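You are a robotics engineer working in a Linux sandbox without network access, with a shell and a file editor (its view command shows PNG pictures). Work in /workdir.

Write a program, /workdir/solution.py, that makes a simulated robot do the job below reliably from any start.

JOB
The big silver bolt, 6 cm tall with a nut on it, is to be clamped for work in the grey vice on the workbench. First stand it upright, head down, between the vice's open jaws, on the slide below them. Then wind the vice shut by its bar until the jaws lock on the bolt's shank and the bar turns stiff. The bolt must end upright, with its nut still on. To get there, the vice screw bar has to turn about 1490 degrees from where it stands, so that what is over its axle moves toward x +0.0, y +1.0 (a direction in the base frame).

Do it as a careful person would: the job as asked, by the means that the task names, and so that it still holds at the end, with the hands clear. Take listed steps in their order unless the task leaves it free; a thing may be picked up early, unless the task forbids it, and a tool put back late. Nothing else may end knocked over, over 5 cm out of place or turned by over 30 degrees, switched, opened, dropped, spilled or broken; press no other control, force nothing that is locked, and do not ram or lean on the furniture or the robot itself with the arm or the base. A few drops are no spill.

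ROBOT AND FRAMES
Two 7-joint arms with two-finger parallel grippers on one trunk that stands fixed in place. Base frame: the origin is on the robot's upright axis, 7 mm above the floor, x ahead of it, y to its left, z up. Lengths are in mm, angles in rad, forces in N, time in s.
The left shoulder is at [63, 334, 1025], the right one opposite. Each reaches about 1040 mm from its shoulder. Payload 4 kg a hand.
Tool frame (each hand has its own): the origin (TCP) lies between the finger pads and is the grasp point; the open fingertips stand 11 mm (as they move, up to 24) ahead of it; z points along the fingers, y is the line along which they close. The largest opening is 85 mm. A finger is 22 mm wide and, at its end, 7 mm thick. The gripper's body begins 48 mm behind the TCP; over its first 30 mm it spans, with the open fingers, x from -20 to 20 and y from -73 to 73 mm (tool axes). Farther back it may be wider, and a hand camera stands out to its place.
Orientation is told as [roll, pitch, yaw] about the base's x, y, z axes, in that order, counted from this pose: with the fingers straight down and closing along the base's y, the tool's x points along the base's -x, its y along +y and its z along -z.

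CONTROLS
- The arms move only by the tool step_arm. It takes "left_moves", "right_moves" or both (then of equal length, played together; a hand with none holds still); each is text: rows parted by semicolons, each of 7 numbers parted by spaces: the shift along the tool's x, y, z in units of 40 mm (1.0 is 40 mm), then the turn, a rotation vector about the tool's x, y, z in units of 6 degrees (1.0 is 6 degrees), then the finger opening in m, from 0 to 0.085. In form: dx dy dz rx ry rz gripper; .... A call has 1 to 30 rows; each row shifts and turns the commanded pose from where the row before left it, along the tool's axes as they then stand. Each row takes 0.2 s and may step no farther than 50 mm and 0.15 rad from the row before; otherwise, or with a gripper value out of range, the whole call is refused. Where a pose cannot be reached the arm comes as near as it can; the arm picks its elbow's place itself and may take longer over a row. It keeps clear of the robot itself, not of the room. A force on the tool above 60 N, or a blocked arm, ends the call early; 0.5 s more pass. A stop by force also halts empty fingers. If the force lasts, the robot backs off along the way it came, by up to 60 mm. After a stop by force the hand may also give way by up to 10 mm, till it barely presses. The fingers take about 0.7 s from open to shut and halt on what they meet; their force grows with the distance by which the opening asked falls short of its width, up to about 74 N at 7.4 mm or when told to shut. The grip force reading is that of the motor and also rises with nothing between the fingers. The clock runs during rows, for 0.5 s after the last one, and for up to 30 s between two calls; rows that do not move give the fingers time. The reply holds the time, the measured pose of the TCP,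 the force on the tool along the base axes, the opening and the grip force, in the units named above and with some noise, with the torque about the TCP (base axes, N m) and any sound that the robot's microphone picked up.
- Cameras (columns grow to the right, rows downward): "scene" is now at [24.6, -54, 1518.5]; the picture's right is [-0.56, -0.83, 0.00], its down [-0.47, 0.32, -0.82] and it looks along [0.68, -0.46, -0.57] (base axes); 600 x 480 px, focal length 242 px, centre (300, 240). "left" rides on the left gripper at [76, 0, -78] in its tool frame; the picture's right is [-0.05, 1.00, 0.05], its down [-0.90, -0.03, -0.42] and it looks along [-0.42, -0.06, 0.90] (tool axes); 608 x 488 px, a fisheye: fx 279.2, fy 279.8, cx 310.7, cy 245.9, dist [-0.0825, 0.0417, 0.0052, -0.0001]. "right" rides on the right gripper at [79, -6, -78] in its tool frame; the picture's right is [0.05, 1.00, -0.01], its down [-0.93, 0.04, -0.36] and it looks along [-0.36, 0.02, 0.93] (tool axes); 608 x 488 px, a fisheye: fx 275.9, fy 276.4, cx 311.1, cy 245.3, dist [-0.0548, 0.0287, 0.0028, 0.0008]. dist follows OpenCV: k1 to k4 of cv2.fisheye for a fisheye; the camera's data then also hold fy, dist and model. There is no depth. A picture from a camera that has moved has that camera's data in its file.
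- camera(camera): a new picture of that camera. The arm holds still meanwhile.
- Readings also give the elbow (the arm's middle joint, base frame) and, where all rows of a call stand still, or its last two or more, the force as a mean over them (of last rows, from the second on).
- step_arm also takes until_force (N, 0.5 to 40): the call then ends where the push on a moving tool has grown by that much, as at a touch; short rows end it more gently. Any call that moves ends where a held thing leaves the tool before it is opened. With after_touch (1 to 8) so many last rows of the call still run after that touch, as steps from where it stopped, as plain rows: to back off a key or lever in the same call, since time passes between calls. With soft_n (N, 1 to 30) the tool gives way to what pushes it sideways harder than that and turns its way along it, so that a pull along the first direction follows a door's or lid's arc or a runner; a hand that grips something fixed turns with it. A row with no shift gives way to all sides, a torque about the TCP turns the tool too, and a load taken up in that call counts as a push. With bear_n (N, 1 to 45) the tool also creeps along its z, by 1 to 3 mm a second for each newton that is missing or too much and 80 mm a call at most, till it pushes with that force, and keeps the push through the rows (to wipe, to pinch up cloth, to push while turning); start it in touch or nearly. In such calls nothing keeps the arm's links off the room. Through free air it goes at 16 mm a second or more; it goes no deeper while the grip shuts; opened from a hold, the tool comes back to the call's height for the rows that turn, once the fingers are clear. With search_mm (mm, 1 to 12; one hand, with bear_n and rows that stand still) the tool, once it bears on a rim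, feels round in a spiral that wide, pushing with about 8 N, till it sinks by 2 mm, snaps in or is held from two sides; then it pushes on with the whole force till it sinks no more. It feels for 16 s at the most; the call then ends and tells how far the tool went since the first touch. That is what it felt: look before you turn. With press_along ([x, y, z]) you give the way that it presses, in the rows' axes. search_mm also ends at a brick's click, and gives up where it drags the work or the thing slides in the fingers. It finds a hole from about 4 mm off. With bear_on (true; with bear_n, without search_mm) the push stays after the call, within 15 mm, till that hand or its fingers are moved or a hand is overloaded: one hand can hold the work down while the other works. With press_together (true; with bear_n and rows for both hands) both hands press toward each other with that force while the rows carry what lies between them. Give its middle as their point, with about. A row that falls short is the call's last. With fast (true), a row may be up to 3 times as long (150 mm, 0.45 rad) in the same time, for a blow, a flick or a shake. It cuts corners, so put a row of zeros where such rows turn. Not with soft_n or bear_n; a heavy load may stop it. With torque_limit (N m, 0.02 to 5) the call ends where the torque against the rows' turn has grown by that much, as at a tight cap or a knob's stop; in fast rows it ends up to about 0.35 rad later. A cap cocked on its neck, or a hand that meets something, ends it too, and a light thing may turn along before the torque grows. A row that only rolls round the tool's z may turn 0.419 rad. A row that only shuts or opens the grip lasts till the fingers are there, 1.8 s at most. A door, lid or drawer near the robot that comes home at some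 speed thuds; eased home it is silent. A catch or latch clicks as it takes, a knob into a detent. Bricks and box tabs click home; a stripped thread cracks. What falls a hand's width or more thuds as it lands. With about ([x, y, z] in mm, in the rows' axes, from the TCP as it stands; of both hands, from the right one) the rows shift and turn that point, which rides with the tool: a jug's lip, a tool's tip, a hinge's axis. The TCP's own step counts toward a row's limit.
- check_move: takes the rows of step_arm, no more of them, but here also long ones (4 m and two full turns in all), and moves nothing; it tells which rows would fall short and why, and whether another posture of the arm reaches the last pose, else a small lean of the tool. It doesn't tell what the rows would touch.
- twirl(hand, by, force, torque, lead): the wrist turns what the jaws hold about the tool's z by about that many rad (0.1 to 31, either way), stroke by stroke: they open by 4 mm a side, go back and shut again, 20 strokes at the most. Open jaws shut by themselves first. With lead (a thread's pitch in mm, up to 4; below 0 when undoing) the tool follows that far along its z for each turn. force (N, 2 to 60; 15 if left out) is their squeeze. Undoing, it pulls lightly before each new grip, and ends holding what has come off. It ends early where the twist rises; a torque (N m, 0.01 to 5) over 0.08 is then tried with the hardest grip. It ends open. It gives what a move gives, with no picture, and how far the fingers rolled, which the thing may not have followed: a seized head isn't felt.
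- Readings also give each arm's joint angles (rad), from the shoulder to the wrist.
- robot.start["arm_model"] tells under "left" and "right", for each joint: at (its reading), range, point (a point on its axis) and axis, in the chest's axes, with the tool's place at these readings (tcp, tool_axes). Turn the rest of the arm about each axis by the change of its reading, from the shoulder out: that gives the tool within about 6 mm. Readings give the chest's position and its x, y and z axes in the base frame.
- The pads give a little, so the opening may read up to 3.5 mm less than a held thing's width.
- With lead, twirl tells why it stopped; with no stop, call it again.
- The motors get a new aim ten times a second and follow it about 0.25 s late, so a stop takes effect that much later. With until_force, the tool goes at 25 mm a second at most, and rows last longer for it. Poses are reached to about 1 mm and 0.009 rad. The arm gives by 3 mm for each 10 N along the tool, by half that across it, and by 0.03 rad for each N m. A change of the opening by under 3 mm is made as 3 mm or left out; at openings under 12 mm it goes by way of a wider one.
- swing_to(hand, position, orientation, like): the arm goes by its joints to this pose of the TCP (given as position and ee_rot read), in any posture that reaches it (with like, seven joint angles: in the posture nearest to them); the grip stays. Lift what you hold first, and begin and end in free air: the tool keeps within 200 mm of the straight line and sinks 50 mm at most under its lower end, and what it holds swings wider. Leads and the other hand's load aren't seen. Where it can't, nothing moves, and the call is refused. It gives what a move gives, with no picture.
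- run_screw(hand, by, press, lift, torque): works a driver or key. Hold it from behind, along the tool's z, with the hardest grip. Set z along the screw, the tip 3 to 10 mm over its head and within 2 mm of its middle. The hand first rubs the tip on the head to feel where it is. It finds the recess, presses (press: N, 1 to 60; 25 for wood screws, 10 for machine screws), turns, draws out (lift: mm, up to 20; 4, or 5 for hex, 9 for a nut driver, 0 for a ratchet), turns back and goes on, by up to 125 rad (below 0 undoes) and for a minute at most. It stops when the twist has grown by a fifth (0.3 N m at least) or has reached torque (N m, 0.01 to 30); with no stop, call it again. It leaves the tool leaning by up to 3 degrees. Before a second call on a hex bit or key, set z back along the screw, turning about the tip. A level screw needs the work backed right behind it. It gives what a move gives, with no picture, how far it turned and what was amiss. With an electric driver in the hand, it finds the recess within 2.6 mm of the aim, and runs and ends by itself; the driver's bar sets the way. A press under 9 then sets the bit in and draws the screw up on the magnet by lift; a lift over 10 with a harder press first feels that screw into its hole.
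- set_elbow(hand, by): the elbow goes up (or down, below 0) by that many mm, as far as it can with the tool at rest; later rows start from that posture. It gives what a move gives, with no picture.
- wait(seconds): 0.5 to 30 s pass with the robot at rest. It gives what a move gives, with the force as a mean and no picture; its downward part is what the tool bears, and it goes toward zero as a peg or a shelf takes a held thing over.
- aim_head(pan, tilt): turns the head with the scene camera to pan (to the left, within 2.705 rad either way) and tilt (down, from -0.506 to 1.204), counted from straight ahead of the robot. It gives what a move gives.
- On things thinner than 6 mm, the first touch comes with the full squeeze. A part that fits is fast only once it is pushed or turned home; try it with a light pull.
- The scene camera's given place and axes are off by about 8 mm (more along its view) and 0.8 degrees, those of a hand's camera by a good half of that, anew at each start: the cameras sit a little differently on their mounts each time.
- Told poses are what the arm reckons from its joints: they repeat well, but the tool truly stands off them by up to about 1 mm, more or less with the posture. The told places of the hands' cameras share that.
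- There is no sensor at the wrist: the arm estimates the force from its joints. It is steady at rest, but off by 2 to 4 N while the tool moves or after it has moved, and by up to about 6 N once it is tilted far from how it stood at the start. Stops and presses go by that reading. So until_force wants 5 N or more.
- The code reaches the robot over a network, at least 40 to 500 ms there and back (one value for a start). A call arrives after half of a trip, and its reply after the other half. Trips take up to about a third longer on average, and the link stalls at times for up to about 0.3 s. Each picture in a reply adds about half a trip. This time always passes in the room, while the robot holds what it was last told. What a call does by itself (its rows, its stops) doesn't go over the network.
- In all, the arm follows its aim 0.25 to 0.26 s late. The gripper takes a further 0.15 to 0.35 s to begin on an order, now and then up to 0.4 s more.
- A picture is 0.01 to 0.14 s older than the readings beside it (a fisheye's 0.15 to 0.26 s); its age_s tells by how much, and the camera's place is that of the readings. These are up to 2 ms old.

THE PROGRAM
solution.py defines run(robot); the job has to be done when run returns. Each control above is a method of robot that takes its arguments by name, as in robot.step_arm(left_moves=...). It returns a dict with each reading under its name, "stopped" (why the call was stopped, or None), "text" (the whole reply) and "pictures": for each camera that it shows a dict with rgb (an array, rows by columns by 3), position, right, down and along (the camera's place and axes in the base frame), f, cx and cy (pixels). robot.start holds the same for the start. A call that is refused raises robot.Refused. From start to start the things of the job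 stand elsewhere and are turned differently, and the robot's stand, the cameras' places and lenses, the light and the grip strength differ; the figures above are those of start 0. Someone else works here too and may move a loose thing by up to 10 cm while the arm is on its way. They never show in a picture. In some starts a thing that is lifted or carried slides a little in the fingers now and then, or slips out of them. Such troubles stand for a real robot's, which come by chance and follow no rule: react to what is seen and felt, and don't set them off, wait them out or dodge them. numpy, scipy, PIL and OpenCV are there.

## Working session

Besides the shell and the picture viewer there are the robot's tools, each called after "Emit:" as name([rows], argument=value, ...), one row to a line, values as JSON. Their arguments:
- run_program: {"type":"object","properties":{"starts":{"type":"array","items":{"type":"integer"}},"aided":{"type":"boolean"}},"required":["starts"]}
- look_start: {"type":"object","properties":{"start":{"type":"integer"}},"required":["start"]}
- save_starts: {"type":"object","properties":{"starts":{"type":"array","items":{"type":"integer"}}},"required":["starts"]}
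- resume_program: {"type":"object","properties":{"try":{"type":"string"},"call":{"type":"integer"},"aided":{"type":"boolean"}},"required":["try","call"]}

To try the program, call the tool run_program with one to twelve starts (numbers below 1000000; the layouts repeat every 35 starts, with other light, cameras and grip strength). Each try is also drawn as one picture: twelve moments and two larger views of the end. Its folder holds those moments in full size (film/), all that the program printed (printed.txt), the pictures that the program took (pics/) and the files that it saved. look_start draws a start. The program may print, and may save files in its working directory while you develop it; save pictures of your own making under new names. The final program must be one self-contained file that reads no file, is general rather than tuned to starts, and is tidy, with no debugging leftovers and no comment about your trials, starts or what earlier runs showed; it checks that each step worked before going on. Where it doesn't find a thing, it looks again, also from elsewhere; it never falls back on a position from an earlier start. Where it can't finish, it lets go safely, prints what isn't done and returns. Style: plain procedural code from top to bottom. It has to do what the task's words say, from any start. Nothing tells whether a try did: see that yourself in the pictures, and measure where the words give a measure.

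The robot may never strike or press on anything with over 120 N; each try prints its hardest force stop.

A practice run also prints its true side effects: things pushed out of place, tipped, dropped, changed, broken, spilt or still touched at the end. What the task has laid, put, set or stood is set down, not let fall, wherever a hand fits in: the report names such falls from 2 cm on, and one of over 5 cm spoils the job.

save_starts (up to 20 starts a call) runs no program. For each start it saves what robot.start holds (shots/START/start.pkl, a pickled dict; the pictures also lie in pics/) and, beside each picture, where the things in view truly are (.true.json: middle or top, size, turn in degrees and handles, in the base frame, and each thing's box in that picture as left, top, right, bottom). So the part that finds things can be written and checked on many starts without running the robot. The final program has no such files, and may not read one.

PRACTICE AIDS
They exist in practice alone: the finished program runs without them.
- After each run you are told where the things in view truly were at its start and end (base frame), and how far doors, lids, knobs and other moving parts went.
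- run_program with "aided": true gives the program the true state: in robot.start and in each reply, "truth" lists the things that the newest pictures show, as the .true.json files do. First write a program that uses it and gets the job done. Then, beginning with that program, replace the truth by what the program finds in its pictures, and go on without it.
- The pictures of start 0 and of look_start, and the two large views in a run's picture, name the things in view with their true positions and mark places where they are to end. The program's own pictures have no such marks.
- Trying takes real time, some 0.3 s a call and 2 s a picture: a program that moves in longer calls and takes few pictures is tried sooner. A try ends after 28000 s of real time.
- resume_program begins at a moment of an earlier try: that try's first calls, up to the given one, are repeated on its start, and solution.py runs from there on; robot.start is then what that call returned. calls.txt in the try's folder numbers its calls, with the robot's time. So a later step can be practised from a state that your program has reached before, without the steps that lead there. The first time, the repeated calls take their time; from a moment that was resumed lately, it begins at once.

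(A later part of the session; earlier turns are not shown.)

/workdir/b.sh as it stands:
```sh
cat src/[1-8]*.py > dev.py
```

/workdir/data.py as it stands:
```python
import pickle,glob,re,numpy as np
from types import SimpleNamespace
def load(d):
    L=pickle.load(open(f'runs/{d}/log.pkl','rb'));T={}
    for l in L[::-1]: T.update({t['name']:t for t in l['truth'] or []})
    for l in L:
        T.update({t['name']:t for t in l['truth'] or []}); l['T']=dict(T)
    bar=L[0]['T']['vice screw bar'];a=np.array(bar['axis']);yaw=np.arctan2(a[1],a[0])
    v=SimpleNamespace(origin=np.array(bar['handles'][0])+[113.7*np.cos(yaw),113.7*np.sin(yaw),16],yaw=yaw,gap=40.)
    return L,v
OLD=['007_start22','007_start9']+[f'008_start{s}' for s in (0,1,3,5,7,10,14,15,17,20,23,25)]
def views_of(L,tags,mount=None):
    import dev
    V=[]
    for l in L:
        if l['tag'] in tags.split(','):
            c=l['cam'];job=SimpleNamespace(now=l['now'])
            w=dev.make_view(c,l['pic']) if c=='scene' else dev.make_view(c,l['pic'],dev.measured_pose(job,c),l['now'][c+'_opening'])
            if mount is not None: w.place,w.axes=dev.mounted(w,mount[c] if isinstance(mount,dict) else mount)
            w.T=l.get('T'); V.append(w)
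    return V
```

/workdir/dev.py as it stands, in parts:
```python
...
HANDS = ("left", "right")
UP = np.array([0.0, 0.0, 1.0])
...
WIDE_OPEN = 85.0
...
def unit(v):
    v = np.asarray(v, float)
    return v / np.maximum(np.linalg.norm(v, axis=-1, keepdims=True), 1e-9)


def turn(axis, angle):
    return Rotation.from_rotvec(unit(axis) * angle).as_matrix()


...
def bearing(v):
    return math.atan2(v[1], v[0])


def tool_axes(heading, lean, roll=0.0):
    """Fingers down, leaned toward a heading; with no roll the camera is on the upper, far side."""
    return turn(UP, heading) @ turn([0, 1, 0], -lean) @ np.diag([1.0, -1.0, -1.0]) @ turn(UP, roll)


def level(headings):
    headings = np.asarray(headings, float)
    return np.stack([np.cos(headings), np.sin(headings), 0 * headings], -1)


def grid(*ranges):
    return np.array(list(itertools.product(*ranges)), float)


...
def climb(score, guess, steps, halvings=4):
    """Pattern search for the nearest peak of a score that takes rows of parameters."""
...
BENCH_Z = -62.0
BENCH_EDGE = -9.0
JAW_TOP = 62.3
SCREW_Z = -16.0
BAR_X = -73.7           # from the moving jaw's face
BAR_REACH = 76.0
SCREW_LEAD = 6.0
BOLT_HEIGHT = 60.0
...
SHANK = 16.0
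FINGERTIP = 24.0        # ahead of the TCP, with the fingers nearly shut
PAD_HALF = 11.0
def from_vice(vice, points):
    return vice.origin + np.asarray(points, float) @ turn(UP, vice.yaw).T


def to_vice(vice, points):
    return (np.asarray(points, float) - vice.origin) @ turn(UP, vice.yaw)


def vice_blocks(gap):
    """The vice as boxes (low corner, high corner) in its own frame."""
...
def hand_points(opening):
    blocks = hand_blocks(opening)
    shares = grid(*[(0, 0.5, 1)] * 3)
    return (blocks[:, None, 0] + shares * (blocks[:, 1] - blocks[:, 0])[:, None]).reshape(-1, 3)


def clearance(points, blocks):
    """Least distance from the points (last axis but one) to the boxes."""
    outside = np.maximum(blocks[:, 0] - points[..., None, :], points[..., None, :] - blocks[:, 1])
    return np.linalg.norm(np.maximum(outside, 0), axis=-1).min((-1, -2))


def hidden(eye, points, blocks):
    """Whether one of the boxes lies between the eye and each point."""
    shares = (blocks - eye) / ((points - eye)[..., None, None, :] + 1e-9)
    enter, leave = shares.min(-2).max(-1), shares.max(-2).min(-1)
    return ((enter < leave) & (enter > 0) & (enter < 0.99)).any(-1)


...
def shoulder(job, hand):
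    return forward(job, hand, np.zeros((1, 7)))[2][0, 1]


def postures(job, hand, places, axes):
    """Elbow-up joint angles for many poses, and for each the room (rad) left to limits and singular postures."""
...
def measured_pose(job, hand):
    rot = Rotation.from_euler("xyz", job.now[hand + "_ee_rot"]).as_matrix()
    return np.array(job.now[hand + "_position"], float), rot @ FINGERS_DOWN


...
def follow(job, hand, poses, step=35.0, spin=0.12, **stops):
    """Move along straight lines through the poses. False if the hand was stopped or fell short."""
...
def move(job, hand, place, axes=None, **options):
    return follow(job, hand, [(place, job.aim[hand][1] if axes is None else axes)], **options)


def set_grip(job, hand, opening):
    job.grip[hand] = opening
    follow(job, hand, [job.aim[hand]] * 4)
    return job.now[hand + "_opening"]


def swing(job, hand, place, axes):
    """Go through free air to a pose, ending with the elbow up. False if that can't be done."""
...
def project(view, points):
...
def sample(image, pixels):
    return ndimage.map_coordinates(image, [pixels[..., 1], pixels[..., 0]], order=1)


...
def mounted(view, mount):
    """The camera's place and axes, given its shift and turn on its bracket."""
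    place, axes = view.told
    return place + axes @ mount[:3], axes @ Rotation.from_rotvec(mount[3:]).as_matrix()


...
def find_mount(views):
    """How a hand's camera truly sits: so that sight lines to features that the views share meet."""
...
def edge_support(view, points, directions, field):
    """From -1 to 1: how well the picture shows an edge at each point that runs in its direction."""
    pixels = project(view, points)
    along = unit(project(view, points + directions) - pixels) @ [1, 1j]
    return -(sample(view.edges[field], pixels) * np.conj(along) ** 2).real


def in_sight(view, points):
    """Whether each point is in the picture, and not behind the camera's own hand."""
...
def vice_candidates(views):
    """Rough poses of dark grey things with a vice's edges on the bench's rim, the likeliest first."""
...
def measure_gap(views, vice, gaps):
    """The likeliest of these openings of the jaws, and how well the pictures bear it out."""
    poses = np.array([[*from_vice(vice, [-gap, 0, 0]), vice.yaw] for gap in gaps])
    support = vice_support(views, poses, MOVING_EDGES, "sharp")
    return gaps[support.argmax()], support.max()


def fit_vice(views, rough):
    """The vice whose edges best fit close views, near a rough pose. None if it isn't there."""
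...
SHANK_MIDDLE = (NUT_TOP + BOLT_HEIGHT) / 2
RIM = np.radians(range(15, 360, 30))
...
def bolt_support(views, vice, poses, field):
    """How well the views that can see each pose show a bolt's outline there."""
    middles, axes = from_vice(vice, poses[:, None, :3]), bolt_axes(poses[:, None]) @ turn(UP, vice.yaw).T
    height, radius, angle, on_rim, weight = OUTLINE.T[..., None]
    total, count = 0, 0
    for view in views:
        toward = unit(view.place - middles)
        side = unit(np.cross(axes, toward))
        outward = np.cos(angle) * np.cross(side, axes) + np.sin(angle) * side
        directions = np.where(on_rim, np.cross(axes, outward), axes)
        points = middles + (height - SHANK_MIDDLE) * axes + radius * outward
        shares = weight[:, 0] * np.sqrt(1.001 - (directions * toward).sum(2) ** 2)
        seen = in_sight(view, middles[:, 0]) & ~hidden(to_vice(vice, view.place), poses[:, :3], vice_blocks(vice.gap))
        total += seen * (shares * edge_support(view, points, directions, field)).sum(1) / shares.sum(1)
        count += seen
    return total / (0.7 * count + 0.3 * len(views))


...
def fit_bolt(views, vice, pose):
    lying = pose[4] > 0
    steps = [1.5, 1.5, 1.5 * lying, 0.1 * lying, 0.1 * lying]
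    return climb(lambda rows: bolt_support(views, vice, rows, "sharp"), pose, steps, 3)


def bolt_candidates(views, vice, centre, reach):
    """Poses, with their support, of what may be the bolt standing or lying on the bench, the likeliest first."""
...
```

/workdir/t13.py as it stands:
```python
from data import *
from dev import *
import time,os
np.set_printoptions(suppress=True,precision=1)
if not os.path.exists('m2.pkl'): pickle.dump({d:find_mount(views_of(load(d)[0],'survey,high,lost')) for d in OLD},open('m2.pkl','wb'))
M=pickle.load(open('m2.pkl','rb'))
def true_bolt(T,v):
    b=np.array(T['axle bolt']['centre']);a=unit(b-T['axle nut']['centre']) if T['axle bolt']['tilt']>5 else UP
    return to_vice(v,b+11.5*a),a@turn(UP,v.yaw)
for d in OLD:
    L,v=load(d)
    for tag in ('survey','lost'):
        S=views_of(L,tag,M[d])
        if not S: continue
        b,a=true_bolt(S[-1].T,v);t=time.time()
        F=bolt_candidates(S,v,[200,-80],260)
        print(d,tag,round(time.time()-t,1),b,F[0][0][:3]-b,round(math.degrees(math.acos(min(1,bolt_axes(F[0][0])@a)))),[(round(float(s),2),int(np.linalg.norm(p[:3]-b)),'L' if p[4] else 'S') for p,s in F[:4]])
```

```bash
cd /workdir && python - <<'EOF'
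s=open('src/40_bolt.py').read()
s=s.replace('''        total += seen * (shares * edge_support(view, points, directions, field)).sum(1) / shares.sum(1)
''','''        support = (shares * edge_support(view, points, directions, field)).sum(1) / shares.sum(1)
        colour = sample(view.colour, project(view, middles + axes * [[-12], [0], [12]])).mean(1)
        total += seen * (support - 1.5 * np.maximum(colour - 0.08, 0))
''').replace("show a bolt's outline there","show a bolt's outline, with a grey shank, there")
s+='''def bottle_blocks(views, vice):
    """A box round the spray bottle, the one tall thing near the vice, which its green head and label give away."""
    places = grid(range(0, 650, 12), range(-500, 250, 12), BENCH_Z + np.arange(60, 280, 12))
    points, green, count = from_vice(vice, places), 0, 0
    for view in views:
        greenness = ndimage.maximum_filter(view.tint[..., 1] - view.tint[..., ::2].max(2), 5)
        seen = in_sight(view, points)
        green += seen & (sample(greenness, project(view, points)) > 0.15)
        count += seen
    places = places[(green >= 3) & (green >= 0.75 * count)]
    if not len(places):
        return np.empty((0, 2, 3))
    x, y, _ = np.median(places, axis=0)
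    print(len(places), places.min(0), places.max(0))  #DBG
    return np.array([[[x - 50, y - 50, BENCH_Z], [x + 50, y + 50, BENCH_Z + 280]]])


'''
open('src/40_bolt.py','w').write(s)
EOF
sh b.sh; cat > t15.py <<'EOF'
from data import *
from dev import *
np.set_printoptions(suppress=True,precision=0)
M=pickle.load(open('m2.pkl','rb'))
for d in OLD:
    L,v=load(d);S=views_of(L,'over')+views_of(L,'survey',M[d]);b=L[0]['T']['spray bottle']
    B=bottle_blocks(S,v)
    print(d[4:],to_vice(v,b['centre']),B.mean(1)-to_vice(v,b['centre']),b['size'],round(b['yaw']-math.degrees(v.yaw)))
EOF
python t15.py | paste - -; python t13.py | cut -c1-12,13-200 | sed 's/\[[^]]*\] \[[^]]*\]//'
```

```text
329 [ 240. -356.   -2.] [ 648. -140.  214.]	start22 [ 418. -237.   73.] [[-22.  13.   5.]] [111.0, 58.0, 270.0] -104
323 [ 288. -392.   -2.] [ 528. -116.  214.]	start9 [ 443. -178.   73.] [[-11.   2.   5.]] [111.0, 58.0, 270.0] -66
174 [ 276. -260.   82.] [ 576. -104.  214.]	start0 [ 408. -171.   73.] [[ 0. -5.  5.]] [111.0, 58.0, 270.0] -28
108 [ 312. -308.  130.] [ 456. -212.  202.]	start1 [ 381. -263.   73.] [[-9. 15.  5.]] [111.0, 58.0, 270.0] -36
263 [ 300. -272.   -2.] [ 516. -164.  202.]	start3 [ 427. -229.   73.] [[-31.  17.   5.]] [111.0, 58.0, 270.0] -105
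502 [ 336. -404.   -2.] [ 612. -140.  202.]	start5 [ 489. -188.   73.] [[-9.  0.  5.]] [111.0, 58.0, 270.0] -76
395 [ 264. -260.   -2.] [ 648. -104.  202.]	start7 [ 451. -181.   73.] [[-31.  17.   5.]] [111.0, 58.0, 270.0] -78
476 [ 240. -236.   -2.] [552. -92. 178.]	start10 [ 463. -171.   73.] [[-43.  19.   5.]] [111.0, 58.0, 270.0] -102
365 [ 252. -404.   -2.] [ 540. -104.  118.]	start14 [ 472. -207.   73.] [[-64.  19.   5.]] [111.0, 58.0, 270.0] -128
127 [ 348. -212.  130.] [ 516. -152.  202.]	start15 [ 417. -170.   73.] [[-9. -6.  5.]] [111.0, 58.0, 270.0] -16
104 [ 228. -260.   -2.] [ 336. -200.  214.]	start17 [ 296. -240.   72.] [[-20.  16.   6.]] [111.0, 58.0, 270.0] -52
36 [ 216. -236.   -2.] [ 288. -176.  202.]	start20 [ 276. -225.   73.] [[-24.  25.   5.]] [111.0, 58.0, 270.0] -54
247 [ 216. -224.   -2.] [480. -92. 202.]	start23 [ 324. -160.   73.] [[12.  8.  5.]] [111.0, 58.0, 270.0] -85
start25 [ 292. -235.   73.] [] [111.0, 58.0, 270.0] -17	
007_start22 survey 3.6  0 [(0.34, 0, 'S'), (0.29, 118, 'L'), (0.28, 97, 'L'), (0.23, 249, 'L')]
007_start22 lost 2.0  3 [(0.37, 2, 'L'), (0.28, 101, 'L'), (0.25, 210, 'L'), (0.22, 208, 'L')]
007_start9 survey 3.4  0 [(0.44, 1, 'S'), (0.44, 1, 'S'), (0.24, 110, 'L'), (0.23, 26, 'L')]
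008_start0 survey 3.7  0 [(0.33, 0, 'S'), (0.33, 60, 'L'), (0.27, 214, 'L'), (0.26, 59, 'L')]
008_start0 lost 2.1  0 [(0.36, 0, 'S'), (0.28, 51, 'L'), (0.28, 215, 'L'), (0.28, 76, 'L')]
008_start1 survey 3.6  0 [(0.37, 1, 'S'), (0.36, 256, 'L'), (0.24, 222, 'L'), (0.23, 310, 'L')]
008_start3 survey 3.6  0 [(0.33, 2, 'S'), (0.33, 2, 'S'), (0.26, 37, 'L'), (0.25, 34, 'L')]
008_start3 lost 2.2  3 [(0.51, 3, 'L'), (0.51, 3, 'L'), (0.49, 5, 'L'), (0.49, 5, 'L')]
008_start5 survey 3.6  0 [(0.43, 1, 'S'), (0.26, 12, 'S'), (0.24, 34, 'L'), (0.23, 130, 'L')]
008_start5 lost 2.0  0 [(0.36, 0, 'S'), (0.23, 267, 'L'), (0.22, 266, 'L'), (0.21, 241, 'L')]
008_start7 survey 3.8  0 [(0.39, 0, 'S'), (0.39, 0, 'S'), (0.29, 126, 'L'), (0.27, 144, 'L')]
008_start10 survey 3.6  0 [(0.39, 2, 'S'), (0.39, 2, 'S'), (0.39, 2, 'S'), (0.28, 38, 'L')]
008_start10 lost 2.0  0 [(0.42, 0, 'S'), (0.27, 170, 'L'), (0.23, 164, 'L'), (0.22, 166, 'L')]
008_start14 survey 3.8  0 [(0.4, 0, 'S'), (0.26, 230, 'L'), (0.23, 151, 'L'), (0.21, 265, 'L')]
008_start14 lost 2.0  2 [(0.5, 0, 'L'), (0.45, 1, 'L'), (0.31, 180, 'L'), (0.24, 140, 'L')]
008_start15 survey 3.5  0 [(0.46, 1, 'S'), (0.46, 1, 'S'), (0.31, 80, 'L'), (0.31, 83, 'L')]
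008_start15 lost 2.2  2 [(0.36, 2, 'L'), (0.29, 9, 'L'), (0.24, 26, 'L'), (0.23, 292, 'L')]
008_start17 survey 3.6  0 [(0.33, 0, 'S'), (0.3, 144, 'L'), (0.27, 149, 'L'), (0.26, 133, 'L')]
008_start17 lost 2.2  4 [(0.45, 1, 'L'), (0.39, 4, 'L'), (0.36, 216, 'L'), (0.35, 336, 'L')]
008_start20 survey 3.7  73 [(0.29, 150, 'L'), (0.26, 0, 'S'), (0.21, 224, 'L'), (0.2, 149, 'L')]
008_start23 survey 3.7  76 [(0.32, 99, 'L'), (0.28, 0, 'S'), (0.28, 99, 'L'), (0.26, 146, 'L')]
008_start25 survey 3.6  0 [(0.33, 0, 'S'), (0.3, 133, 'L'), (0.23, 269, 'L'), (0.22, 117, 'L')]
008_start25 lost 2.1  0 [(0.36, 1, 'S'), (0.27, 131, 'L'), (0.23, 266, 'L'), (0.21, 31, 'L')]
```

```bash
cd /workdir && python - <<'EOF'
s=open('src/40_bolt.py').read()
s=s[:s.index('def bottle_blocks')]
s+='''def bottle_blocks(views, vice):
    """Boxes round the spray bottle, the tall thing nearest the vice, which its green head and label give away."""
    spots = grid(range(0, 650, 6), range(-500, 250, 6), [BENCH_Z])
    points = from_vice(vice, spots[:, None] + grid([0], [0], [30, 55, 80, 215, 225, 245, 255, 262]))
    green = sum(np.clip(sample(view.tint[..., 1] - view.tint[..., ::2].max(2), project(view, points)) / 0.2, 0, 1)
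                for view in views).mean(1)
    print('green', green.max().round(2))  #DBG
    if green.max() < 1:
        return np.empty((0, 2, 3))
    return spots[green.argmax()] + [[[-48, -48, 0], [48, 48, 170]], [[-55, -55, 170], [55, 55, 275]]]


'''
open('src/40_bolt.py','w').write(s)
EOF
sh b.sh; python t15.py | paste - -
```

```text
green 2.58	start22 [ 418. -237.   73.] [[-34.  13. -50.]
 [-34.  13.  88.]] [111.0, 58.0, 270.0] -104	green 3.28
start9 [ 443. -178.   73.] [[-41.   8. -50.]	 [-41.   8.  88.]] [111.0, 58.0, 270.0] -66
green 2.46	start0 [ 408. -171.   73.] [[-54.  25. -50.]
 [-54.  25.  88.]] [111.0, 58.0, 270.0] -28	green 2.93
start1 [ 381. -263.   73.] [[-27.  27. -50.]	 [-27.  27.  88.]] [111.0, 58.0, 270.0] -36
green 2.79	start3 [ 427. -229.   73.] [[  5.  41. -50.]
 [  5.  41.  88.]] [111.0, 58.0, 270.0] -105	green 3.46
start5 [ 489. -188.   73.] [[ -3.  36. -50.]	 [ -3.  36.  88.]] [111.0, 58.0, 270.0] -76
green 2.77	start7 [ 451. -181.   73.] [[-37.  47. -50.]
 [-37.  47.  88.]] [111.0, 58.0, 270.0] -78	green 2.74
start10 [ 463. -171.   73.] [[-25.   7. -50.]	 [-25.   7.  88.]] [111.0, 58.0, 270.0] -102
green 2.47	start14 [ 472. -207.   73.] [[-28.  13. -50.]
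 [-28.  13.  88.]] [111.0, 58.0, 270.0] -128	green 2.44
start15 [ 417. -170.   73.] [[-27.  -0. -50.]	 [-27.  -0.  88.]] [111.0, 58.0, 270.0] -16
green 3.64	start17 [ 296. -240.   72.] [[-32.  34. -49.]
 [-32.  34.  88.]] [111.0, 58.0, 270.0] -52	green 3.2
start20 [ 276. -225.   73.] [[-18.   1. -50.]	 [-18.   1.  88.]] [111.0, 58.0, 270.0] -54
green 3.34	start23 [ 324. -160.   73.] [[-12.  38. -50.]
 [-12.  38.  88.]] [111.0, 58.0, 270.0] -85	green 1.34
start25 [ 292. -235.   73.] [[-46.  23. -50.]	 [-46.  23.  88.]] [111.0, 58.0, 270.0] -17
```

```bash
cd /workdir && cat > t15.py <<'EOF'
from data import *
from dev import *
np.set_printoptions(suppress=True,precision=0)
M=pickle.load(open('m2.pkl','rb'))
acc=0;out=[]
for d in OLD:
    L,v=load(d);S=views_of(L,'over')+views_of(L,'survey',M[d]);b=L[0]['T']['spray bottle'];c=np.array(b['centre'])-135*UP
    for w in S:
        if not in_sight(w,c[None]+200*UP)[0]: continue
        side=unit(np.cross(UP,w.place-c));P=c+grid(range(300,-20,-1),range(-90,90)).reshape(320,180,2)@[UP,side]
        u=project(w,P).astype(np.float32);acc=acc+np.clip(sample(w.tint[...,1]-w.tint[...,::2].max(2),u)/.2,0,1)
        out.append(cv2.remap(w.rgb[...,::-1].astype(np.uint8),u[...,0],u[...,1],cv2.INTER_CUBIC))
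cv2.imwrite('v/a.png',np.hstack([cv2.cvtColor((acc/acc.max()*255).astype(np.uint8),cv2.COLOR_GRAY2BGR)]+out[::9][:7]))
EOF
python t15.py
```

```text
(no output)
```

View /workdir/v/a.png

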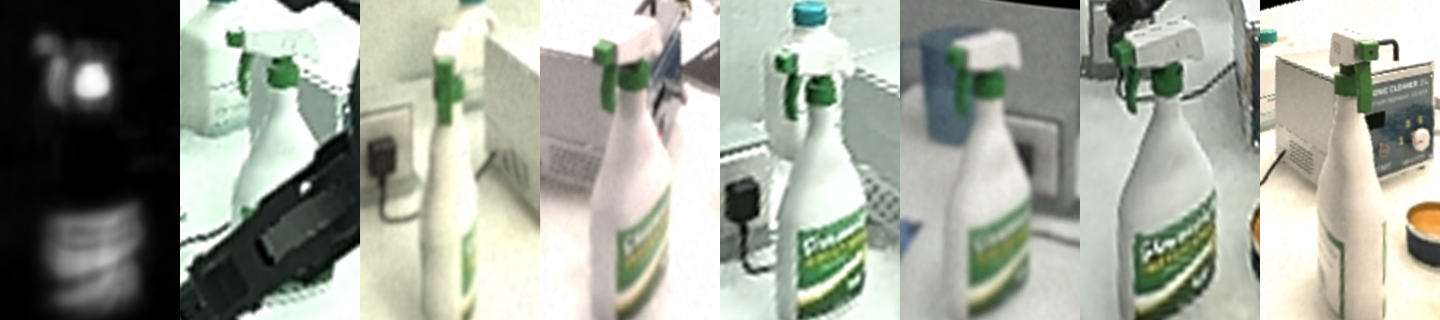

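```bash
cd /workdir && python - <<'EOF'
s=open('src/40_bolt.py').read()
s=s[:s.index('def bottle_blocks')]
s+='''def bottle_blocks(views, vice):
    """A box round the spray bottle, the tall thing near the vice, known by its green collar over a white neck."""
    spots = grid(range(0, 650, 6), range(-500, 500, 6), [BENCH_Z])
    points = from_vice(vice, spots[:, None] + grid([0], [0], [140, 160, 180, 208, 218, 228]))
    green = sum(np.clip(sample(view.tint[..., 1] - view.tint[..., ::2].max(2), project(view, points)) / 0.2, 0, 1)
                for view in views)
    collar = green[:, 3:].mean(1) - green[:, :3].mean(1)
    if collar.max() < 1.5:
        return np.empty((0, 2, 3))
    return spots[collar.argmax()] + [[[-50, -50, 0], [50, 50, 275]]]


'''
open('src/40_bolt.py','w').write(s)
EOF
sh b.sh; cat > t15.py <<'EOF'
from data import *
from dev import *
np.set_printoptions(suppress=True,precision=0)
M=pickle.load(open('m2.pkl','rb'))
for d in OLD:
    L,v=load(d);S=views_of(L,'over')+views_of(L,'survey',M[d]);b=L[0]['T']['spray bottle']
    print(d[9:],(bottle_blocks(S,v).mean(1)-to_vice(v,b['centre']))[:,:2],end=' ')
EOF
python t15.py
```

```text
22 [[ 14. -11.]] 9 [[ 1. -4.]] 0 [[-6.  1.]] 1 [[3. 3.]] 3 [[-13.  -1.]] 5 [[ 9. -6.]] 7 [[-7.  5.]] 10 [[-1.  1.]] 14 [[-10.   1.]] 15 [[-9. -6.]] 17 [[10.  4.]] 20 [[-24.  31.]] 23 [[-6. 38.]] 25 [[-22.  -1.]] 
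```

```bash
cd /workdir && cat > src/50_plan.py <<'EOF'
# ---------------------------------------------------------------- choosing poses

JOINT_ROOM = 0.1
CARRY_HEIGHT = JAW_TOP + 22     # of the bolt's head over the slide


def obstacles(job):
    bench = [[BENCH_EDGE, -2000, BENCH_Z - 40], [2000, 2000, BENCH_Z]]
    return np.vstack([vice_blocks(job.vice.gap), job.bottle, [bench]])


def least_room(job, hand, paths):
    """For each list of poses, the least room that the joints have; below 0 if they can't follow it."""
    joints, room = postures(job, hand, *(np.array([[pose[k] for pose in path] for path in paths]) for k in (0, 1)))
    return np.where(np.abs(np.diff(joints, axis=1)).max((1, 2)) < 1.2, room.min(1), -1)


def swept_points(vice, poses, opening):
    points = hand_points(opening)
    return to_vice(vice, np.vstack([place + points @ axes.T for place, axes in poses]))


def viewpoints(job, target, distances, steepness):
    """Reachable poses over the jaws' level, as unlike as can be, whose camera looks at the target from that far."""
    hand, chosen = job.hand, []
    heading = bearing(target - shoulder(job, hand))
    axes = np.array([tool_axes(heading + side, lean, roll) for side, lean, roll in
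                     grid(np.linspace(-1.2, 1.2, 9), np.linspace(0.1, 1.1, 6), (-0.6, 0, 0.6))])
    sight = axes @ unit([-0.26, 0, 0.97])
    unlike = 2 - sight[:, 2] - 0.1 * np.abs(axes[:, :, 1] @ level(heading))
    for distance in distances:
        eyes = target - distance * sight
        places = eyes - axes @ job.lens[hand]
        body = to_vice(job.vice, places[:, None] + hand_points(WIDE_OPEN) @ axes.transpose(0, 2, 1))
        joints, room = postures(job, hand, places, axes)
        good = (room > 1.5 * JOINT_ROOM) & (body[..., 2].min(1) > JAW_TOP + 35) & (clearance(body, obstacles(job)) > 35)
        blind = hidden(to_vice(job.vice, target), to_vice(job.vice, eyes), obstacles(job))
        merit = unlike - 3 * blind - 3 * (-sight[:, 2] < steepness) - 2 * (joints[:, 1] < 0.15)
        if good.any():
            best = np.flatnonzero(good)[merit[good].argmax()]
            chosen.append((places[best], axes[best]))
            unlike = np.minimum(unlike, 0.5 * np.linalg.norm(axes - axes[best], axis=(1, 2))
                                + 1.5 * np.linalg.norm(sight - sight[best], axis=1))
    return sorted(chosen, key=lambda pose: pose[1][:, 1] @ level(heading))


def grip_offset(heading, lean):
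    """From the standing bolt's top to the TCP: as deep a grip as lets the leaning fingers into the vice's gap."""
    width, cos, tan = 30.0, math.cos(lean), max(math.tan(lean), 1e-3)
    corner_depth = min(30.0, (width - 2 * PAD_HALF * cos) / tan)
    corner_ahead = (corner_depth * tan - 2 * PAD_HALF * cos) / 2
    corner = turn(UP, heading) @ [corner_ahead, 0, JAW_TOP - BOLT_HEIGHT - corner_depth]
    return corner - tool_axes(heading, lean) @ [-PAD_HALF, 0, FINGERTIP]


def standing_plan(vice, hand, top, heading, lean):
    """The way in (high, just short, around the shank), the lift, the carry, and the seat between the jaws."""
    place, axes = top + grip_offset(heading, lean), tool_axes(heading, lean)
    seat = from_vice(vice, [-vice.gap / 2, 0, BOLT_HEIGHT]) + grip_offset(vice.yaw, lean), tool_axes(vice.yaw, lean)
    over = seat[0] + CARRY_HEIGHT * UP, seat[1]
    high = np.array([*place[:2], over[0][2]]), tool_axes(heading, lean + 0.14 * (lean > 0.3))
    return SimpleNamespace(hand=hand, opening=46, way_in=[high, (place - 50 * axes[:, 2], axes), (place, axes)],
                           lift=[(place + 20 * UP, axes), high], carry=between(high, over, 4), seat=seat, to_vice=True)


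def best_plan(job, plans, costs):
    """The cheapest of the plans that the arm can follow with the hand clear of things."""
    options = []
    for hand in HANDS:
        own = [(plan, cost) for plan, cost in zip(plans, costs) if plan.hand == hand]
        rooms = least_room(job, hand, [plan.way_in + plan.lift + plan.carry + [plan.seat] for plan, _ in own]) if own else []
        for (plan, cost), room in zip(own, rooms):
            if room > JOINT_ROOM:
                body = np.vstack([swept_points(job.vice, between(*plan.way_in[:2], 2) + between(*plan.way_in[1:], 3), plan.opening),
                                  swept_points(job.vice, plan.lift + plan.carry, SHANK)])
                clear = clearance(body, obstacles(job)[:-1])
                if clear > 3 and body[:, 2].min() > BENCH_Z + 1:
                    plan.info = (round(room, 2), round(clear, 1))  #DBG
                    options.append((cost - 0.6 * min(room, 0.35) + 6 / min(clear, 20) + 0.5 * (hand != job.hand), plan))
    return min(options, key=lambda option: option[0])[1] if options else None


def plan_into_vice(job, bolt):
    """How to take the standing bolt by its shank and stand it between the jaws."""
    top = from_vice(job.vice, bolt[:3]) + (BOLT_HEIGHT - SHANK_MIDDLE) * UP
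    plans, costs = [], []
    for hand in HANDS:
        for side, lean in grid(np.radians(range(-180, 180, 15)), np.radians(range(0, 57, 4))):
            if level(job.vice.yaw + side) @ unit(top - shoulder(job, hand)) > 0:
                plans.append(standing_plan(job.vice, hand, top, job.vice.yaw + side, lean))
                plans[-1].way = np.degrees([side, lean]).round()  #DBG
                costs.append(abs(lean - 0.15) + 0.1 * abs(side))
    return best_plan(job, plans, costs)


def plan_onto_bench(job, bolt, views):
    return None


def stroke_poses(vice, gap, lean, begin):
    """One half turn with shut fingers: the way down beside the bar, and the arc that sweeps it over the top."""
    axes = tool_axes(vice.yaw, lean)
    angles = np.radians(np.linspace(begin, 103, 24))
    ahead = np.interp(angles, [0, 1.2], [16 * math.tan(lean), 0])
    arc = np.column_stack([BAR_X - gap + ahead, BAR_REACH * np.sin(angles) - 20,
                           SCREW_Z + BAR_REACH * np.cos(angles) - 16])
    beside = arc[0] - [0, 9, 0]
    tips = [[beside[0], beside[1], JAW_TOP + 25], beside, *arc]
    poses = [(tip - FINGERTIP * axes[:, 2], axes) for tip in from_vice(vice, tips)]
    return poses[:2], poses[2:]


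def plan_strokes(job):
    """The hand and lean for winding that leave the joints the most room."""
    options = []
    for hand, lean in itertools.product(HANDS, np.radians([15, 20, 25, 30, 35])):
        paths = [sum(stroke_poses(job.vice, gap, lean, -90), []) for gap in (job.vice.gap, SHANK - 3)]
        room = least_room(job, hand, paths).min()
        if room > 0.02:
            options.append((0.5 * abs(lean - 0.35) - min(room, 0.3) - 0.1 * (hand == job.hand), hand, lean))
    return min(options)[1:] if options else None


EOF
cat > src/60_look.py <<'EOF'
# ---------------------------------------------------------------- getting about and looking

def lift_clear(job, hand):
    place = job.aim[hand][0]
    return move(job, hand, place + UP * max(0, shoulder(job, hand)[2] + 165 - place[2]))


def park(job, hand):
    """Swing the hand to its rest, high in front of its shoulder, from where its camera sees the bench."""
    lift_clear(job, hand)
    home = shoulder(job, hand)
    return swing(job, hand, home + [320, 0, 215], tool_axes(-0.3 * np.sign(home[1]), 0.8))


def travel(job, pose):
    """Take the empty working hand through free air: straight where the arm can do that, else by its joints."""
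    hand, start = job.hand, job.aim[job.hand]
    way = [start] + between(start, pose, 9)
    if clearance(swept_points(job.vice, way[2:-1], job.grip[hand]), obstacles(job)) < 3:
        back = from_vice(job.vice, [-120, 0, 40]) - job.vice.origin
        way[1:-1] = [(place + back, axes) for place, axes in way]
    joints, room = postures(job, hand, *map(np.array, zip(*way)))
    jump = np.abs(np.diff(joints, axis=0, prepend=[job.now[hand + "_joint angles"]])).max()
    if room.min() > 0.03 and joints[:, 1].min() > 0.05 and jump < 0.9 and follow(job, hand, way[1:]):
        return True
    print('swing', round(room.min(), 2), round(joints[:, 1].min(), 2), round(jump, 2))  #DBG
    aloft = [(place + 60 * UP + 40 * unit(shoulder(job, hand) - place), axes) for place, axes in (job.aim[hand], pose)]
    if to_vice(job.vice, job.aim[hand][0])[2] < 250:
        follow(job, hand, aloft[:1])
    return (swing(job, hand, *aloft[1]) or swing(job, hand, *pose)) and follow(job, hand, [pose])


def tour(job, target, distances, steepness=0.0):
    """Views of a point of the vice's frame, taken with the working hand."""
    job.grip[job.hand] = WIDE_OPEN
    return [look(job, job.hand) for pose in viewpoints(job, from_vice(job.vice, target), distances, steepness)
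            if travel(job, pose)]


def survey(job, hand):
    """Make this the working hand; measure its camera's mount, and with that the vice. None if that fails."""
    if job.hand not in (None, hand):
        park(job, job.hand)
    job.hand = hand
    views = tour(job, [10, 0, JAW_TOP + 5], (400, 200, 330, 210, 330, 250))
    mount = find_mount(views)
    if mount is None:
        return None
    job.mount[hand] = mount
    for view in views:
        view.place, view.axes = mounted(view, mount)
    vice = fit_vice(views, np.array([*job.vice.origin, job.vice.yaw])) or fit_vice(views, vice_candidates(views)[0])
    if vice is None:
        return None
    job.vice = vice
    return views


def find_vice(job):
    """Find and measure the vice; the close views of it, or None."""
    overview = [look(job, camera) for camera in ("scene", *HANDS)]
    for pans in ((), (-0.9, 0.0, 0.9)):
        for pan in pans:
            job.now = job.robot.aim_head(pan=pan, tilt=0.8)
            overview.append(look(job, "scene"))
        for pose in vice_candidates(overview)[:2]:
            job.vice = SimpleNamespace(origin=pose[:3], yaw=pose[3], gap=60.0)
            job.bottle = bottle_blocks(overview, job.vice)
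            behind = from_vice(job.vice, [120, 0, 0])
            views = survey(job, min(HANDS, key=lambda hand: math.dist(shoulder(job, hand), behind)))
            if views:
                job.bottle = bottle_blocks(overview + views, job.vice)
                return views
            park(job, job.hand)
    return None


def find_bolt(job, spots):
    """Look at each spot of the bench in turn, and more closely at what may be the bolt. Its pose and the views."""
    spots, visited = list(spots), []
    while spots and len(visited) < 10:
        spot = np.array(spots.pop(0)[:2])
        if all(math.dist(spot, other) > 40 for other in visited):
            visited.append(spot)
            views = tour(job, [*spot, BENCH_Z + 25], (250, 290, 270, 310))
            found = bolt_candidates(views, job.vice, spot, 220) if len(views) > 1 else []
            print('bolt', spot, len(views), [(np.round(p, 1).tolist(), round(float(s), 2)) for p, s in found[:4]])  #DBG
            if found and found[0][1] > 0.25 and math.dist(found[0][0][:2], spot) < 90:
                return found[0][0], views
            spots[:0] = [pose for pose, support in found[:2] if support > 0.2]
    return None, []


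def bolt_between_jaws(job):
    """The pose of the bolt if it stands upright on the slide, else None."""
    views = tour(job, [-job.vice.gap / 2, 0, BOLT_HEIGHT], (165, 175, 185), 0.85)
    return find_tip(views, job.vice) if views else None, views


EOF
cat >> src/40_bolt.py <<'EOF'
def find_tip(views, vice):
    """The pose of a bolt that stands upright on the slide, found by its round tip between the jaws, or None."""
    def roundness(rows):
        points = from_vice(vice, rows[:, None] + (SHANK / 2 - 0.5) * level(RIM))
        support = np.mean([edge_support(view, points, level(RIM + vice.yaw + math.pi / 2), "sharp") for view in views], 0)
        return support.mean(1) - 0.5 * support.std(1)

    tips = grid(np.arange(-vice.gap + 4, -3, 1.0), range(-24, 25), BOLT_HEIGHT + np.array([-3, 0, 3]))
    tip, support = climb(roundness, tips[roundness(tips).argmax()], [0.5, 0.5, 1], 2)
    print('tip', tip, round(support, 2))  #DBG
    return np.array([*tip[:2], SHANK_MIDDLE, 0, 0]) if support > 0.25 and abs(tip[2] - BOLT_HEIGHT) < 4 else None


EOF
cat > src/70_work.py <<'EOF'
# ---------------------------------------------------------------- standing the bolt in the vice

def holds_bolt(job):
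    return job.grip[job.hand] == 0 and job.now[job.hand + "_opening"] > SHANK - 5


def take_bolt(job, plan, bolt):
    """Close the fingers on the shank, if the bolt is still where it was seen."""
    hand = job.hand
    high, short, around = plan.way_in
    job.grip[hand] = plan.opening
    if not travel(job, high):
        return False
    for pose in (short, around):
        if not follow(job, hand, [pose], until_force=10):
            break
        seen, support = fit_bolt([look(job, hand)], job.vice, bolt)
        print('check', np.round(seen - bolt, 1), round(support, 2))  #DBG
        if support < 0.1:
            break
    else:
        if SHANK - 4 < set_grip(job, hand, 0) < SHANK + 2:
            return True
        set_grip(job, hand, plan.opening)
    follow(job, hand, [short, high] if job.aim[hand][0][2] < short[0][2] else [high], step=15)
    return False


def set_down(job, seat):
    """Lower the held bolt till it bears on something at about the height of its seat."""
    hand = job.hand
    place, axes = seat
    move(job, hand, place + 6 * UP, axes, until_force=8)
    for _ in range(4):
        before = job.aim[hand][0][2]
        if not holds_bolt(job) or move(job, hand, place - 8 * UP, axes, step=1.5, until_force=6):
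            return False
        if before - job.aim[hand][0][2] < 2:
            break
    print('seated', np.round(job.aim[hand][0] - place, 1))  #DBG
    return holds_bolt(job) and job.aim[hand][0][2] < place[2] + 28


def let_go(job, opening):
    """Open the fingers and draw them up to above the jaws' level."""
    hand = job.hand
    set_grip(job, hand, opening)
    place = job.aim[hand][0]
    rise = max(0, JAW_TOP + 65 - to_vice(job.vice, place)[2])
    follow(job, hand, [(place + min(rise, 40) * UP, job.aim[hand][1])], step=10)
    move(job, hand, place + rise * UP)


def transfer(job, plan):
    """Carry the held bolt to its seat and leave it there. False if it got away or could not be seated."""
    hand = job.hand
    carried = follow(job, hand, plan.lift, step=5) and holds_bolt(job) and follow(job, hand, plan.carry, step=18)
    seated = carried and holds_bolt(job) and set_down(job, plan.seat)
    if not seated and holds_bolt(job):
        follow(job, hand, (plan.carry[::-1] if carried else []) + plan.lift[::-1], step=15)
        set_down(job, plan.way_in[-1])
    let_go(job, 40)
    return seated


def stand_bolt(job, views):
    """Stand the bolt between the jaws. Returns what went wrong, or None."""
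    spots = [pose for pose, _ in bolt_candidates(views, job.vice, [200, 0], 330)[:3]]
    elsewhere = list(grid([170, 380], [-120, 80, -330])) + [[50, -200], [50, 130]]
    bolt = None
    for _ in range(10):
        if bolt is None:
            bolt, views = find_bolt(job, spots + elsewhere)
        if bolt is None:
            return "the bolt is not to be found on the bench"
        plan = plan_onto_bench(job, bolt, views) if bolt[4] else plan_into_vice(job, bolt)
        if plan is None:
            return "the bolt is where neither hand can take it"
        print('plan', plan.hand, plan.way, plan.info)  #DBG
        spots, target, bolt = [bolt], bolt, None
        if plan.hand != job.hand:
            if not survey(job, plan.hand):
                return "the other hand could not make out the vice"
        elif take_bolt(job, plan, target):
            seated = transfer(job, plan)
            under_hand = to_vice(job.vice, job.aim[job.hand][0])
            print('transfer', seated, under_hand.round())  #DBG
            spots = [under_hand]
            if math.hypot(*under_hand[:2]) < 120:
                bolt, views = bolt_between_jaws(job)
                if seated and bolt is not None and abs(bolt[1]) < 9:
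                    return None
    return "the bolt could not be stood between the jaws"


# ---------------------------------------------------------------- winding

def wind_shut(job):
    """Turn the bar by half turns until it is stiff. Returns what went wrong, or None."""
    choice = plan_strokes(job)
    if choice is None:
        return "the bar is out of reach"
    hand, lean = choice
    if hand != job.hand and not survey(job, hand):
        return "the winding hand could not make out the vice"
    vice, begin = job.vice, -90
    job.grip[hand] = 0
    if not travel(job, stroke_poses(vice, vice.gap, lean, begin)[0][0]):
        return "the hand could not get to the bar"
    for _ in range(math.ceil((vice.gap - SHANK) / (SCREW_LEAD / 2)) + 6):
        down, arc = stroke_poses(vice, vice.gap, lean, begin)
        there = (follow(job, hand, down[:1]) or travel(job, down[0])) and follow(job, hand, down[1:], until_force=15)
        swept = there and follow(job, hand, arc, until_force=15)
        stiff = there and bool(job.now["stopped"])
        x, y, z = to_vice(vice, job.aim[hand][0])
        top = to_vice(vice, down[0][0])[2]
        follow(job, hand, [(place, down[0][1]) for place in from_vice(vice, [[x, y - 3, z + 10], [x, y - 3, top], [x, 0, top]])])
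        gap, support = measure_gap([look(job, hand)], vice, vice.gap + np.arange(-5.5, 1.6, 0.25))
        print('stroke', swept, stiff, np.round([y, z]), gap, round(support, 2), job.now[hand + '_joint angles'])  #DBG
        vice.gap = gap if support > 0.2 else vice.gap - swept * SCREW_LEAD / 2
        if stiff and vice.gap < SHANK + 1.5:
            return None
        begin = -66 if swept else -90
    return "the bar did not turn stiff with the jaws on the shank"


# ---------------------------------------------------------------- the job

def do_job(job):
    """Returns what is left undone, or None."""
    for hand in HANDS:
        lift_clear(job, hand)
    for hand in sorted(HANDS, key=lambda hand: -job.aim[hand][0][1] * shoulder(job, hand)[1]):
        park(job, hand)
    views = find_vice(job)
    if views is None:
        return "the vice was not found, so the bolt is not clamped"
    trouble = stand_bolt(job, views)
    if trouble:
        return trouble + "; it is not in the vice, and the vice is not wound shut"
    trouble = wind_shut(job)
    if trouble:
        return trouble + "; the bolt is in the vice, but not clamped"
    if bolt_between_jaws(job)[0] is None:
        return "the vice is wound tight, but the bolt is not seen upright in it"
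    return None


def run(robot):
    job = SimpleNamespace(robot=robot, now=robot.start, hand=None, vice=None, bottle=None, mount={}, aim={}, lens={},
                          grip=dict.fromkeys(HANDS, WIDE_OPEN))
    for hand in HANDS:
        place, axes = job.aim[hand] = measured_pose(job, hand)
        job.lens[hand] = (robot.start["pictures"][hand]["position"] - place) @ axes
    trouble = do_job(job)
    if job.hand:
        park(job, job.hand)
    print(f"Not done: {trouble}." if trouble else "Done: the bolt stands clamped in the vice.")
EOF
python - <<'EOF'
s=open('src/10_base.py').read()
s=s.replace('''def level(''','''def between(start, goal, count):
    """Evenly spaced poses (place, axes) after the start, up to the goal."""
    twist = Rotation.from_matrix(start[1].T @ goal[1]).as_rotvec()
    return [(start[0] + share * (goal[0] - start[0]), start[1] @ Rotation.from_rotvec(share * twist).as_matrix())
            for share in np.arange(1, count + 1) / count]


def level(''')
open('src/10_base.py','w').write(s)
EOF
cat > src/x_log.py <<'EOF'


import pickle, sys, inspect, time, traceback
_run, _look, _take = run, look, take_reply
_log, _T = [], {}
class _R:
    def __init__(s, r): s.r = r
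    def __getattr__(s, k): return getattr(s.r, k)
    def camera(s, camera):
        s.last = s.r.camera(camera=camera); return s.last
def look(job, camera):
    v = _look(job, camera); r = job.robot.last
    names = [f.function for f in inspect.stack()[1:5]]
    tag = [n for n in names if n not in ('tour', '<listcomp>')][0]
    truth = r.get('truth')
    _log.append(dict(pic=dict(r['pictures'][camera]), cam=camera, truth=truth, tag=tag, now={k: x for k, x in job.now.items() if k not in ('pictures', 'truth')},
                     vice=job.vice and dict(vars(job.vice)), mount=dict(job.mount), bottle=job.bottle))
    _T.update({t['name']: t for t in truth or []})
    if job.vice and 'axle bolt' in _T and tag != 'survey':
        b = _T['axle bolt']; print('   ', tag, job.now['clock'], 'true bolt', to_vice(job.vice, b['centre']).round(1), b['tilt'], 'bar', _T['vice screw bar']['now'], to_vice(job.vice, _T['vice screw bar']['handles'][0]).round(1))
    return v
def take_reply(job, hand, reply, place, axes):
    ok = _take(job, hand, reply, place, axes)
    if not ok: print('   !', [f.function for f in inspect.stack()[1:4]], reply['clock'], (reply['stopped'] or '')[:90], (job.aim[hand][0] - place).round(1), job.vice and to_vice(job.vice, job.aim[hand][0]).round(), reply[hand + '_wrist_force'], reply[hand + '_opening'], '' if reply['stopped'] else reply[hand + '_joint angles'])
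    return ok
def run(robot):
    out = sys.stdout; sys.stdout = open('out.txt', 'w'); np.set_printoptions(suppress=True, legacy='1.25')
    try: _run(_R(robot))
    except Exception: traceback.print_exc(file=sys.stdout); raise
    finally:
        sys.stdout.close(); sys.stdout = out; pickle.dump(_log, open('log.pkl', 'wb'))
        print(open('out.txt').read().split('\n')[-2])
EOF
cat > b.sh <<'EOF'
cat src/[1-8]*.py > dev.py; cat dev.py src/x_log.py > solution.py
EOF
sh b.sh; python -c "import solution"; df -h . | tail -1
```

```text
/dev/vda        252G  2.1G   80G   3% /
```

Emit:
run_program(starts=[23,20], aided=true)

```text
start 23: the program ran to its end; ended at 445 s after 161 calls; force stops 0; side effects: none; picture: runs/011_start23/film.png
truly, at the start (base frame, mm): axle bolt middle [550.0, -480.0, 895.0], turned 83.0 degrees; vice screw bar middle [388.0, -364.0, 911.0], turned to 2280.0 degrees (shut 0.0, open 200.0); vice jaw middle [485.0, -362.0, 927.0], slid to 38.0 (shut 0.0, open 80.0); axle nut middle [550.0, -480.0, 881.0], turned 83.0 degrees; grease brush middle [614.0, -555.0, 873.0], turned 20.0 degrees; scouring pad middle [620.0, -718.0, 870.0]; spray bottle trigger middle [824.0, -478.0, 1090.0], turned to -0.0 degrees (shut 0.0, open 20.0); spray bottle middle [827.0, -515.0, 1000.0], turned -84.0 degrees; grease tin middle [741.0, -750.0, 885.0], turned -115.0 degrees
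truly, at the end (base frame, mm): axle bolt middle [493.0, -362.0, 957.0], turned 136.0 degrees; vice jaws top [482.0, -362.0, 927.0], turned -89.0 degrees; vice screw bar middle [414.0, -363.0, 911.0], turned to 702.8 degrees (shut 0.0, open 200.0); vice jaw middle [511.0, -361.0, 927.0], slid to 11.7 (shut 0.0, open 80.0)
truly, parts that move: vice screw bar turns from 0 (shut) to 200 (open) degrees: 2280 at the start, 702.8 to 2280 on the way, 702.8 at the end; vice jaw slides from 0 (shut) to 80 (open) mm: 38 at the start, 11.7 to 38 on the way, 11.7 at the end; spray bottle trigger turns from 0 (shut) to 20 (open) degrees: -0 at the start, -0 to -0 on the way, -0 at the end; cleaner power switch turns from -9 (shut) to 9 (open) degrees: -9 at the start, -9 to -9 on the way, -9 at the end; cleaner start button slides from 0 (shut) to 2 (open) mm: -0 at the start, -0 to -0 on the way, -0 at the end; cleaner timer dial turns from 0 (shut) to 180 (open) degrees: 0 at the start, 0 to 0 on the way, 0 at the end
Done: the bolt stands clamped in the vice.

start 20: the program ran to its end; ended at 527 s after 236 calls; force stops 0; side effects: none; picture: runs/011_start20/film.png
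truly, at the start (base frame, mm): axle bolt middle [497.0, -199.0, 884.0], turned -98.0 degrees; vice jaws top [410.0, -62.0, 916.0], turned -131.0 degrees; vice screw bar middle [339.0, 0.0, 900.0], turned to 2280.0 degrees (shut 0.0, open 200.0); spray bottle trigger middle [485.0, -389.0, 1079.0], turned to -0.0 degrees (shut 0.0, open 20.0); spray bottle middle [482.0, -425.0, 989.0], turned -95.0 degrees; vice jaw middle [412.0, -64.0, 917.0], slid to 38.0 (shut 0.0, open 80.0); grease brush middle [337.0, -276.0, 862.0], turned -48.0 degrees; axle nut middle [497.0, -199.0, 871.0], turned -98.0 degrees; scouring pad middle [268.0, -418.0, 859.0]; grease tin middle [423.0, -539.0, 874.0], turned -142.0 degrees
truly, at the end (base frame, mm): axle bolt middle [499.0, -196.0, 884.0], turned -104.0 degrees; vice screw bar middle [339.0, 0.0, 900.0], turned to 2280.0 degrees (shut 0.0, open 200.0); spray bottle trigger middle [487.0, -382.0, 1079.0], turned to -0.0 degrees (shut 0.0, open 20.0); spray bottle middle [470.0, -414.0, 989.0], turned -116.0 degrees; grease brush middle [337.0, -276.0, 862.0], turned -48.0 degrees; scouring pad middle [268.0, -418.0, 859.0]; axle nut middle [499.0, -196.0, 871.0], turned -104.0 degrees; vice jaw middle [412.0, -64.0, 917.0], slid to 38.0 (shut 0.0, open 80.0); grease tin middle [423.0, -539.0, 874.0], turned -142.0 degrees
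truly, parts that move: vice screw bar turns from 0 (shut) to 200 (open) degrees: 2280 at the start, 2280 to 2280 on the way, 2280 at the end; spray bottle trigger turns from 0 (shut) to 20 (open) degrees: -0 at the start, -0 to -0 on the way, -0 at the end; vice jaw slides from 0 (shut) to 80 (open) mm: 38 at the start, 38 to 38 on the way, 38 at the end; cleaner power switch turns from -9 (shut) to 9 (open) degrees: -9 at the start, -9 to -9 on the way, -9 at the end; cleaner start button slides from 0 (shut) to 2 (open) mm: -0 at the start, -0 to -0 on the way, -0 at the end; cleaner lid turns from 0 (shut) to 105 (open) degrees: -0 at the start, -0 to -0 on the way, -0 at the end; cleaner timer dial turns from 0 (shut) to 180 (open) degrees: 0 at the start, 0 to 0 on the way, 0 at the end; parts scale tare button slides from 0 (shut) to 2 (open) mm: -0 at the start, -0 to -0 on the way, -0 at the end
Not done: the bolt is not to be found on the bench; it is not in the vice, and the vice is not wound shut.
```

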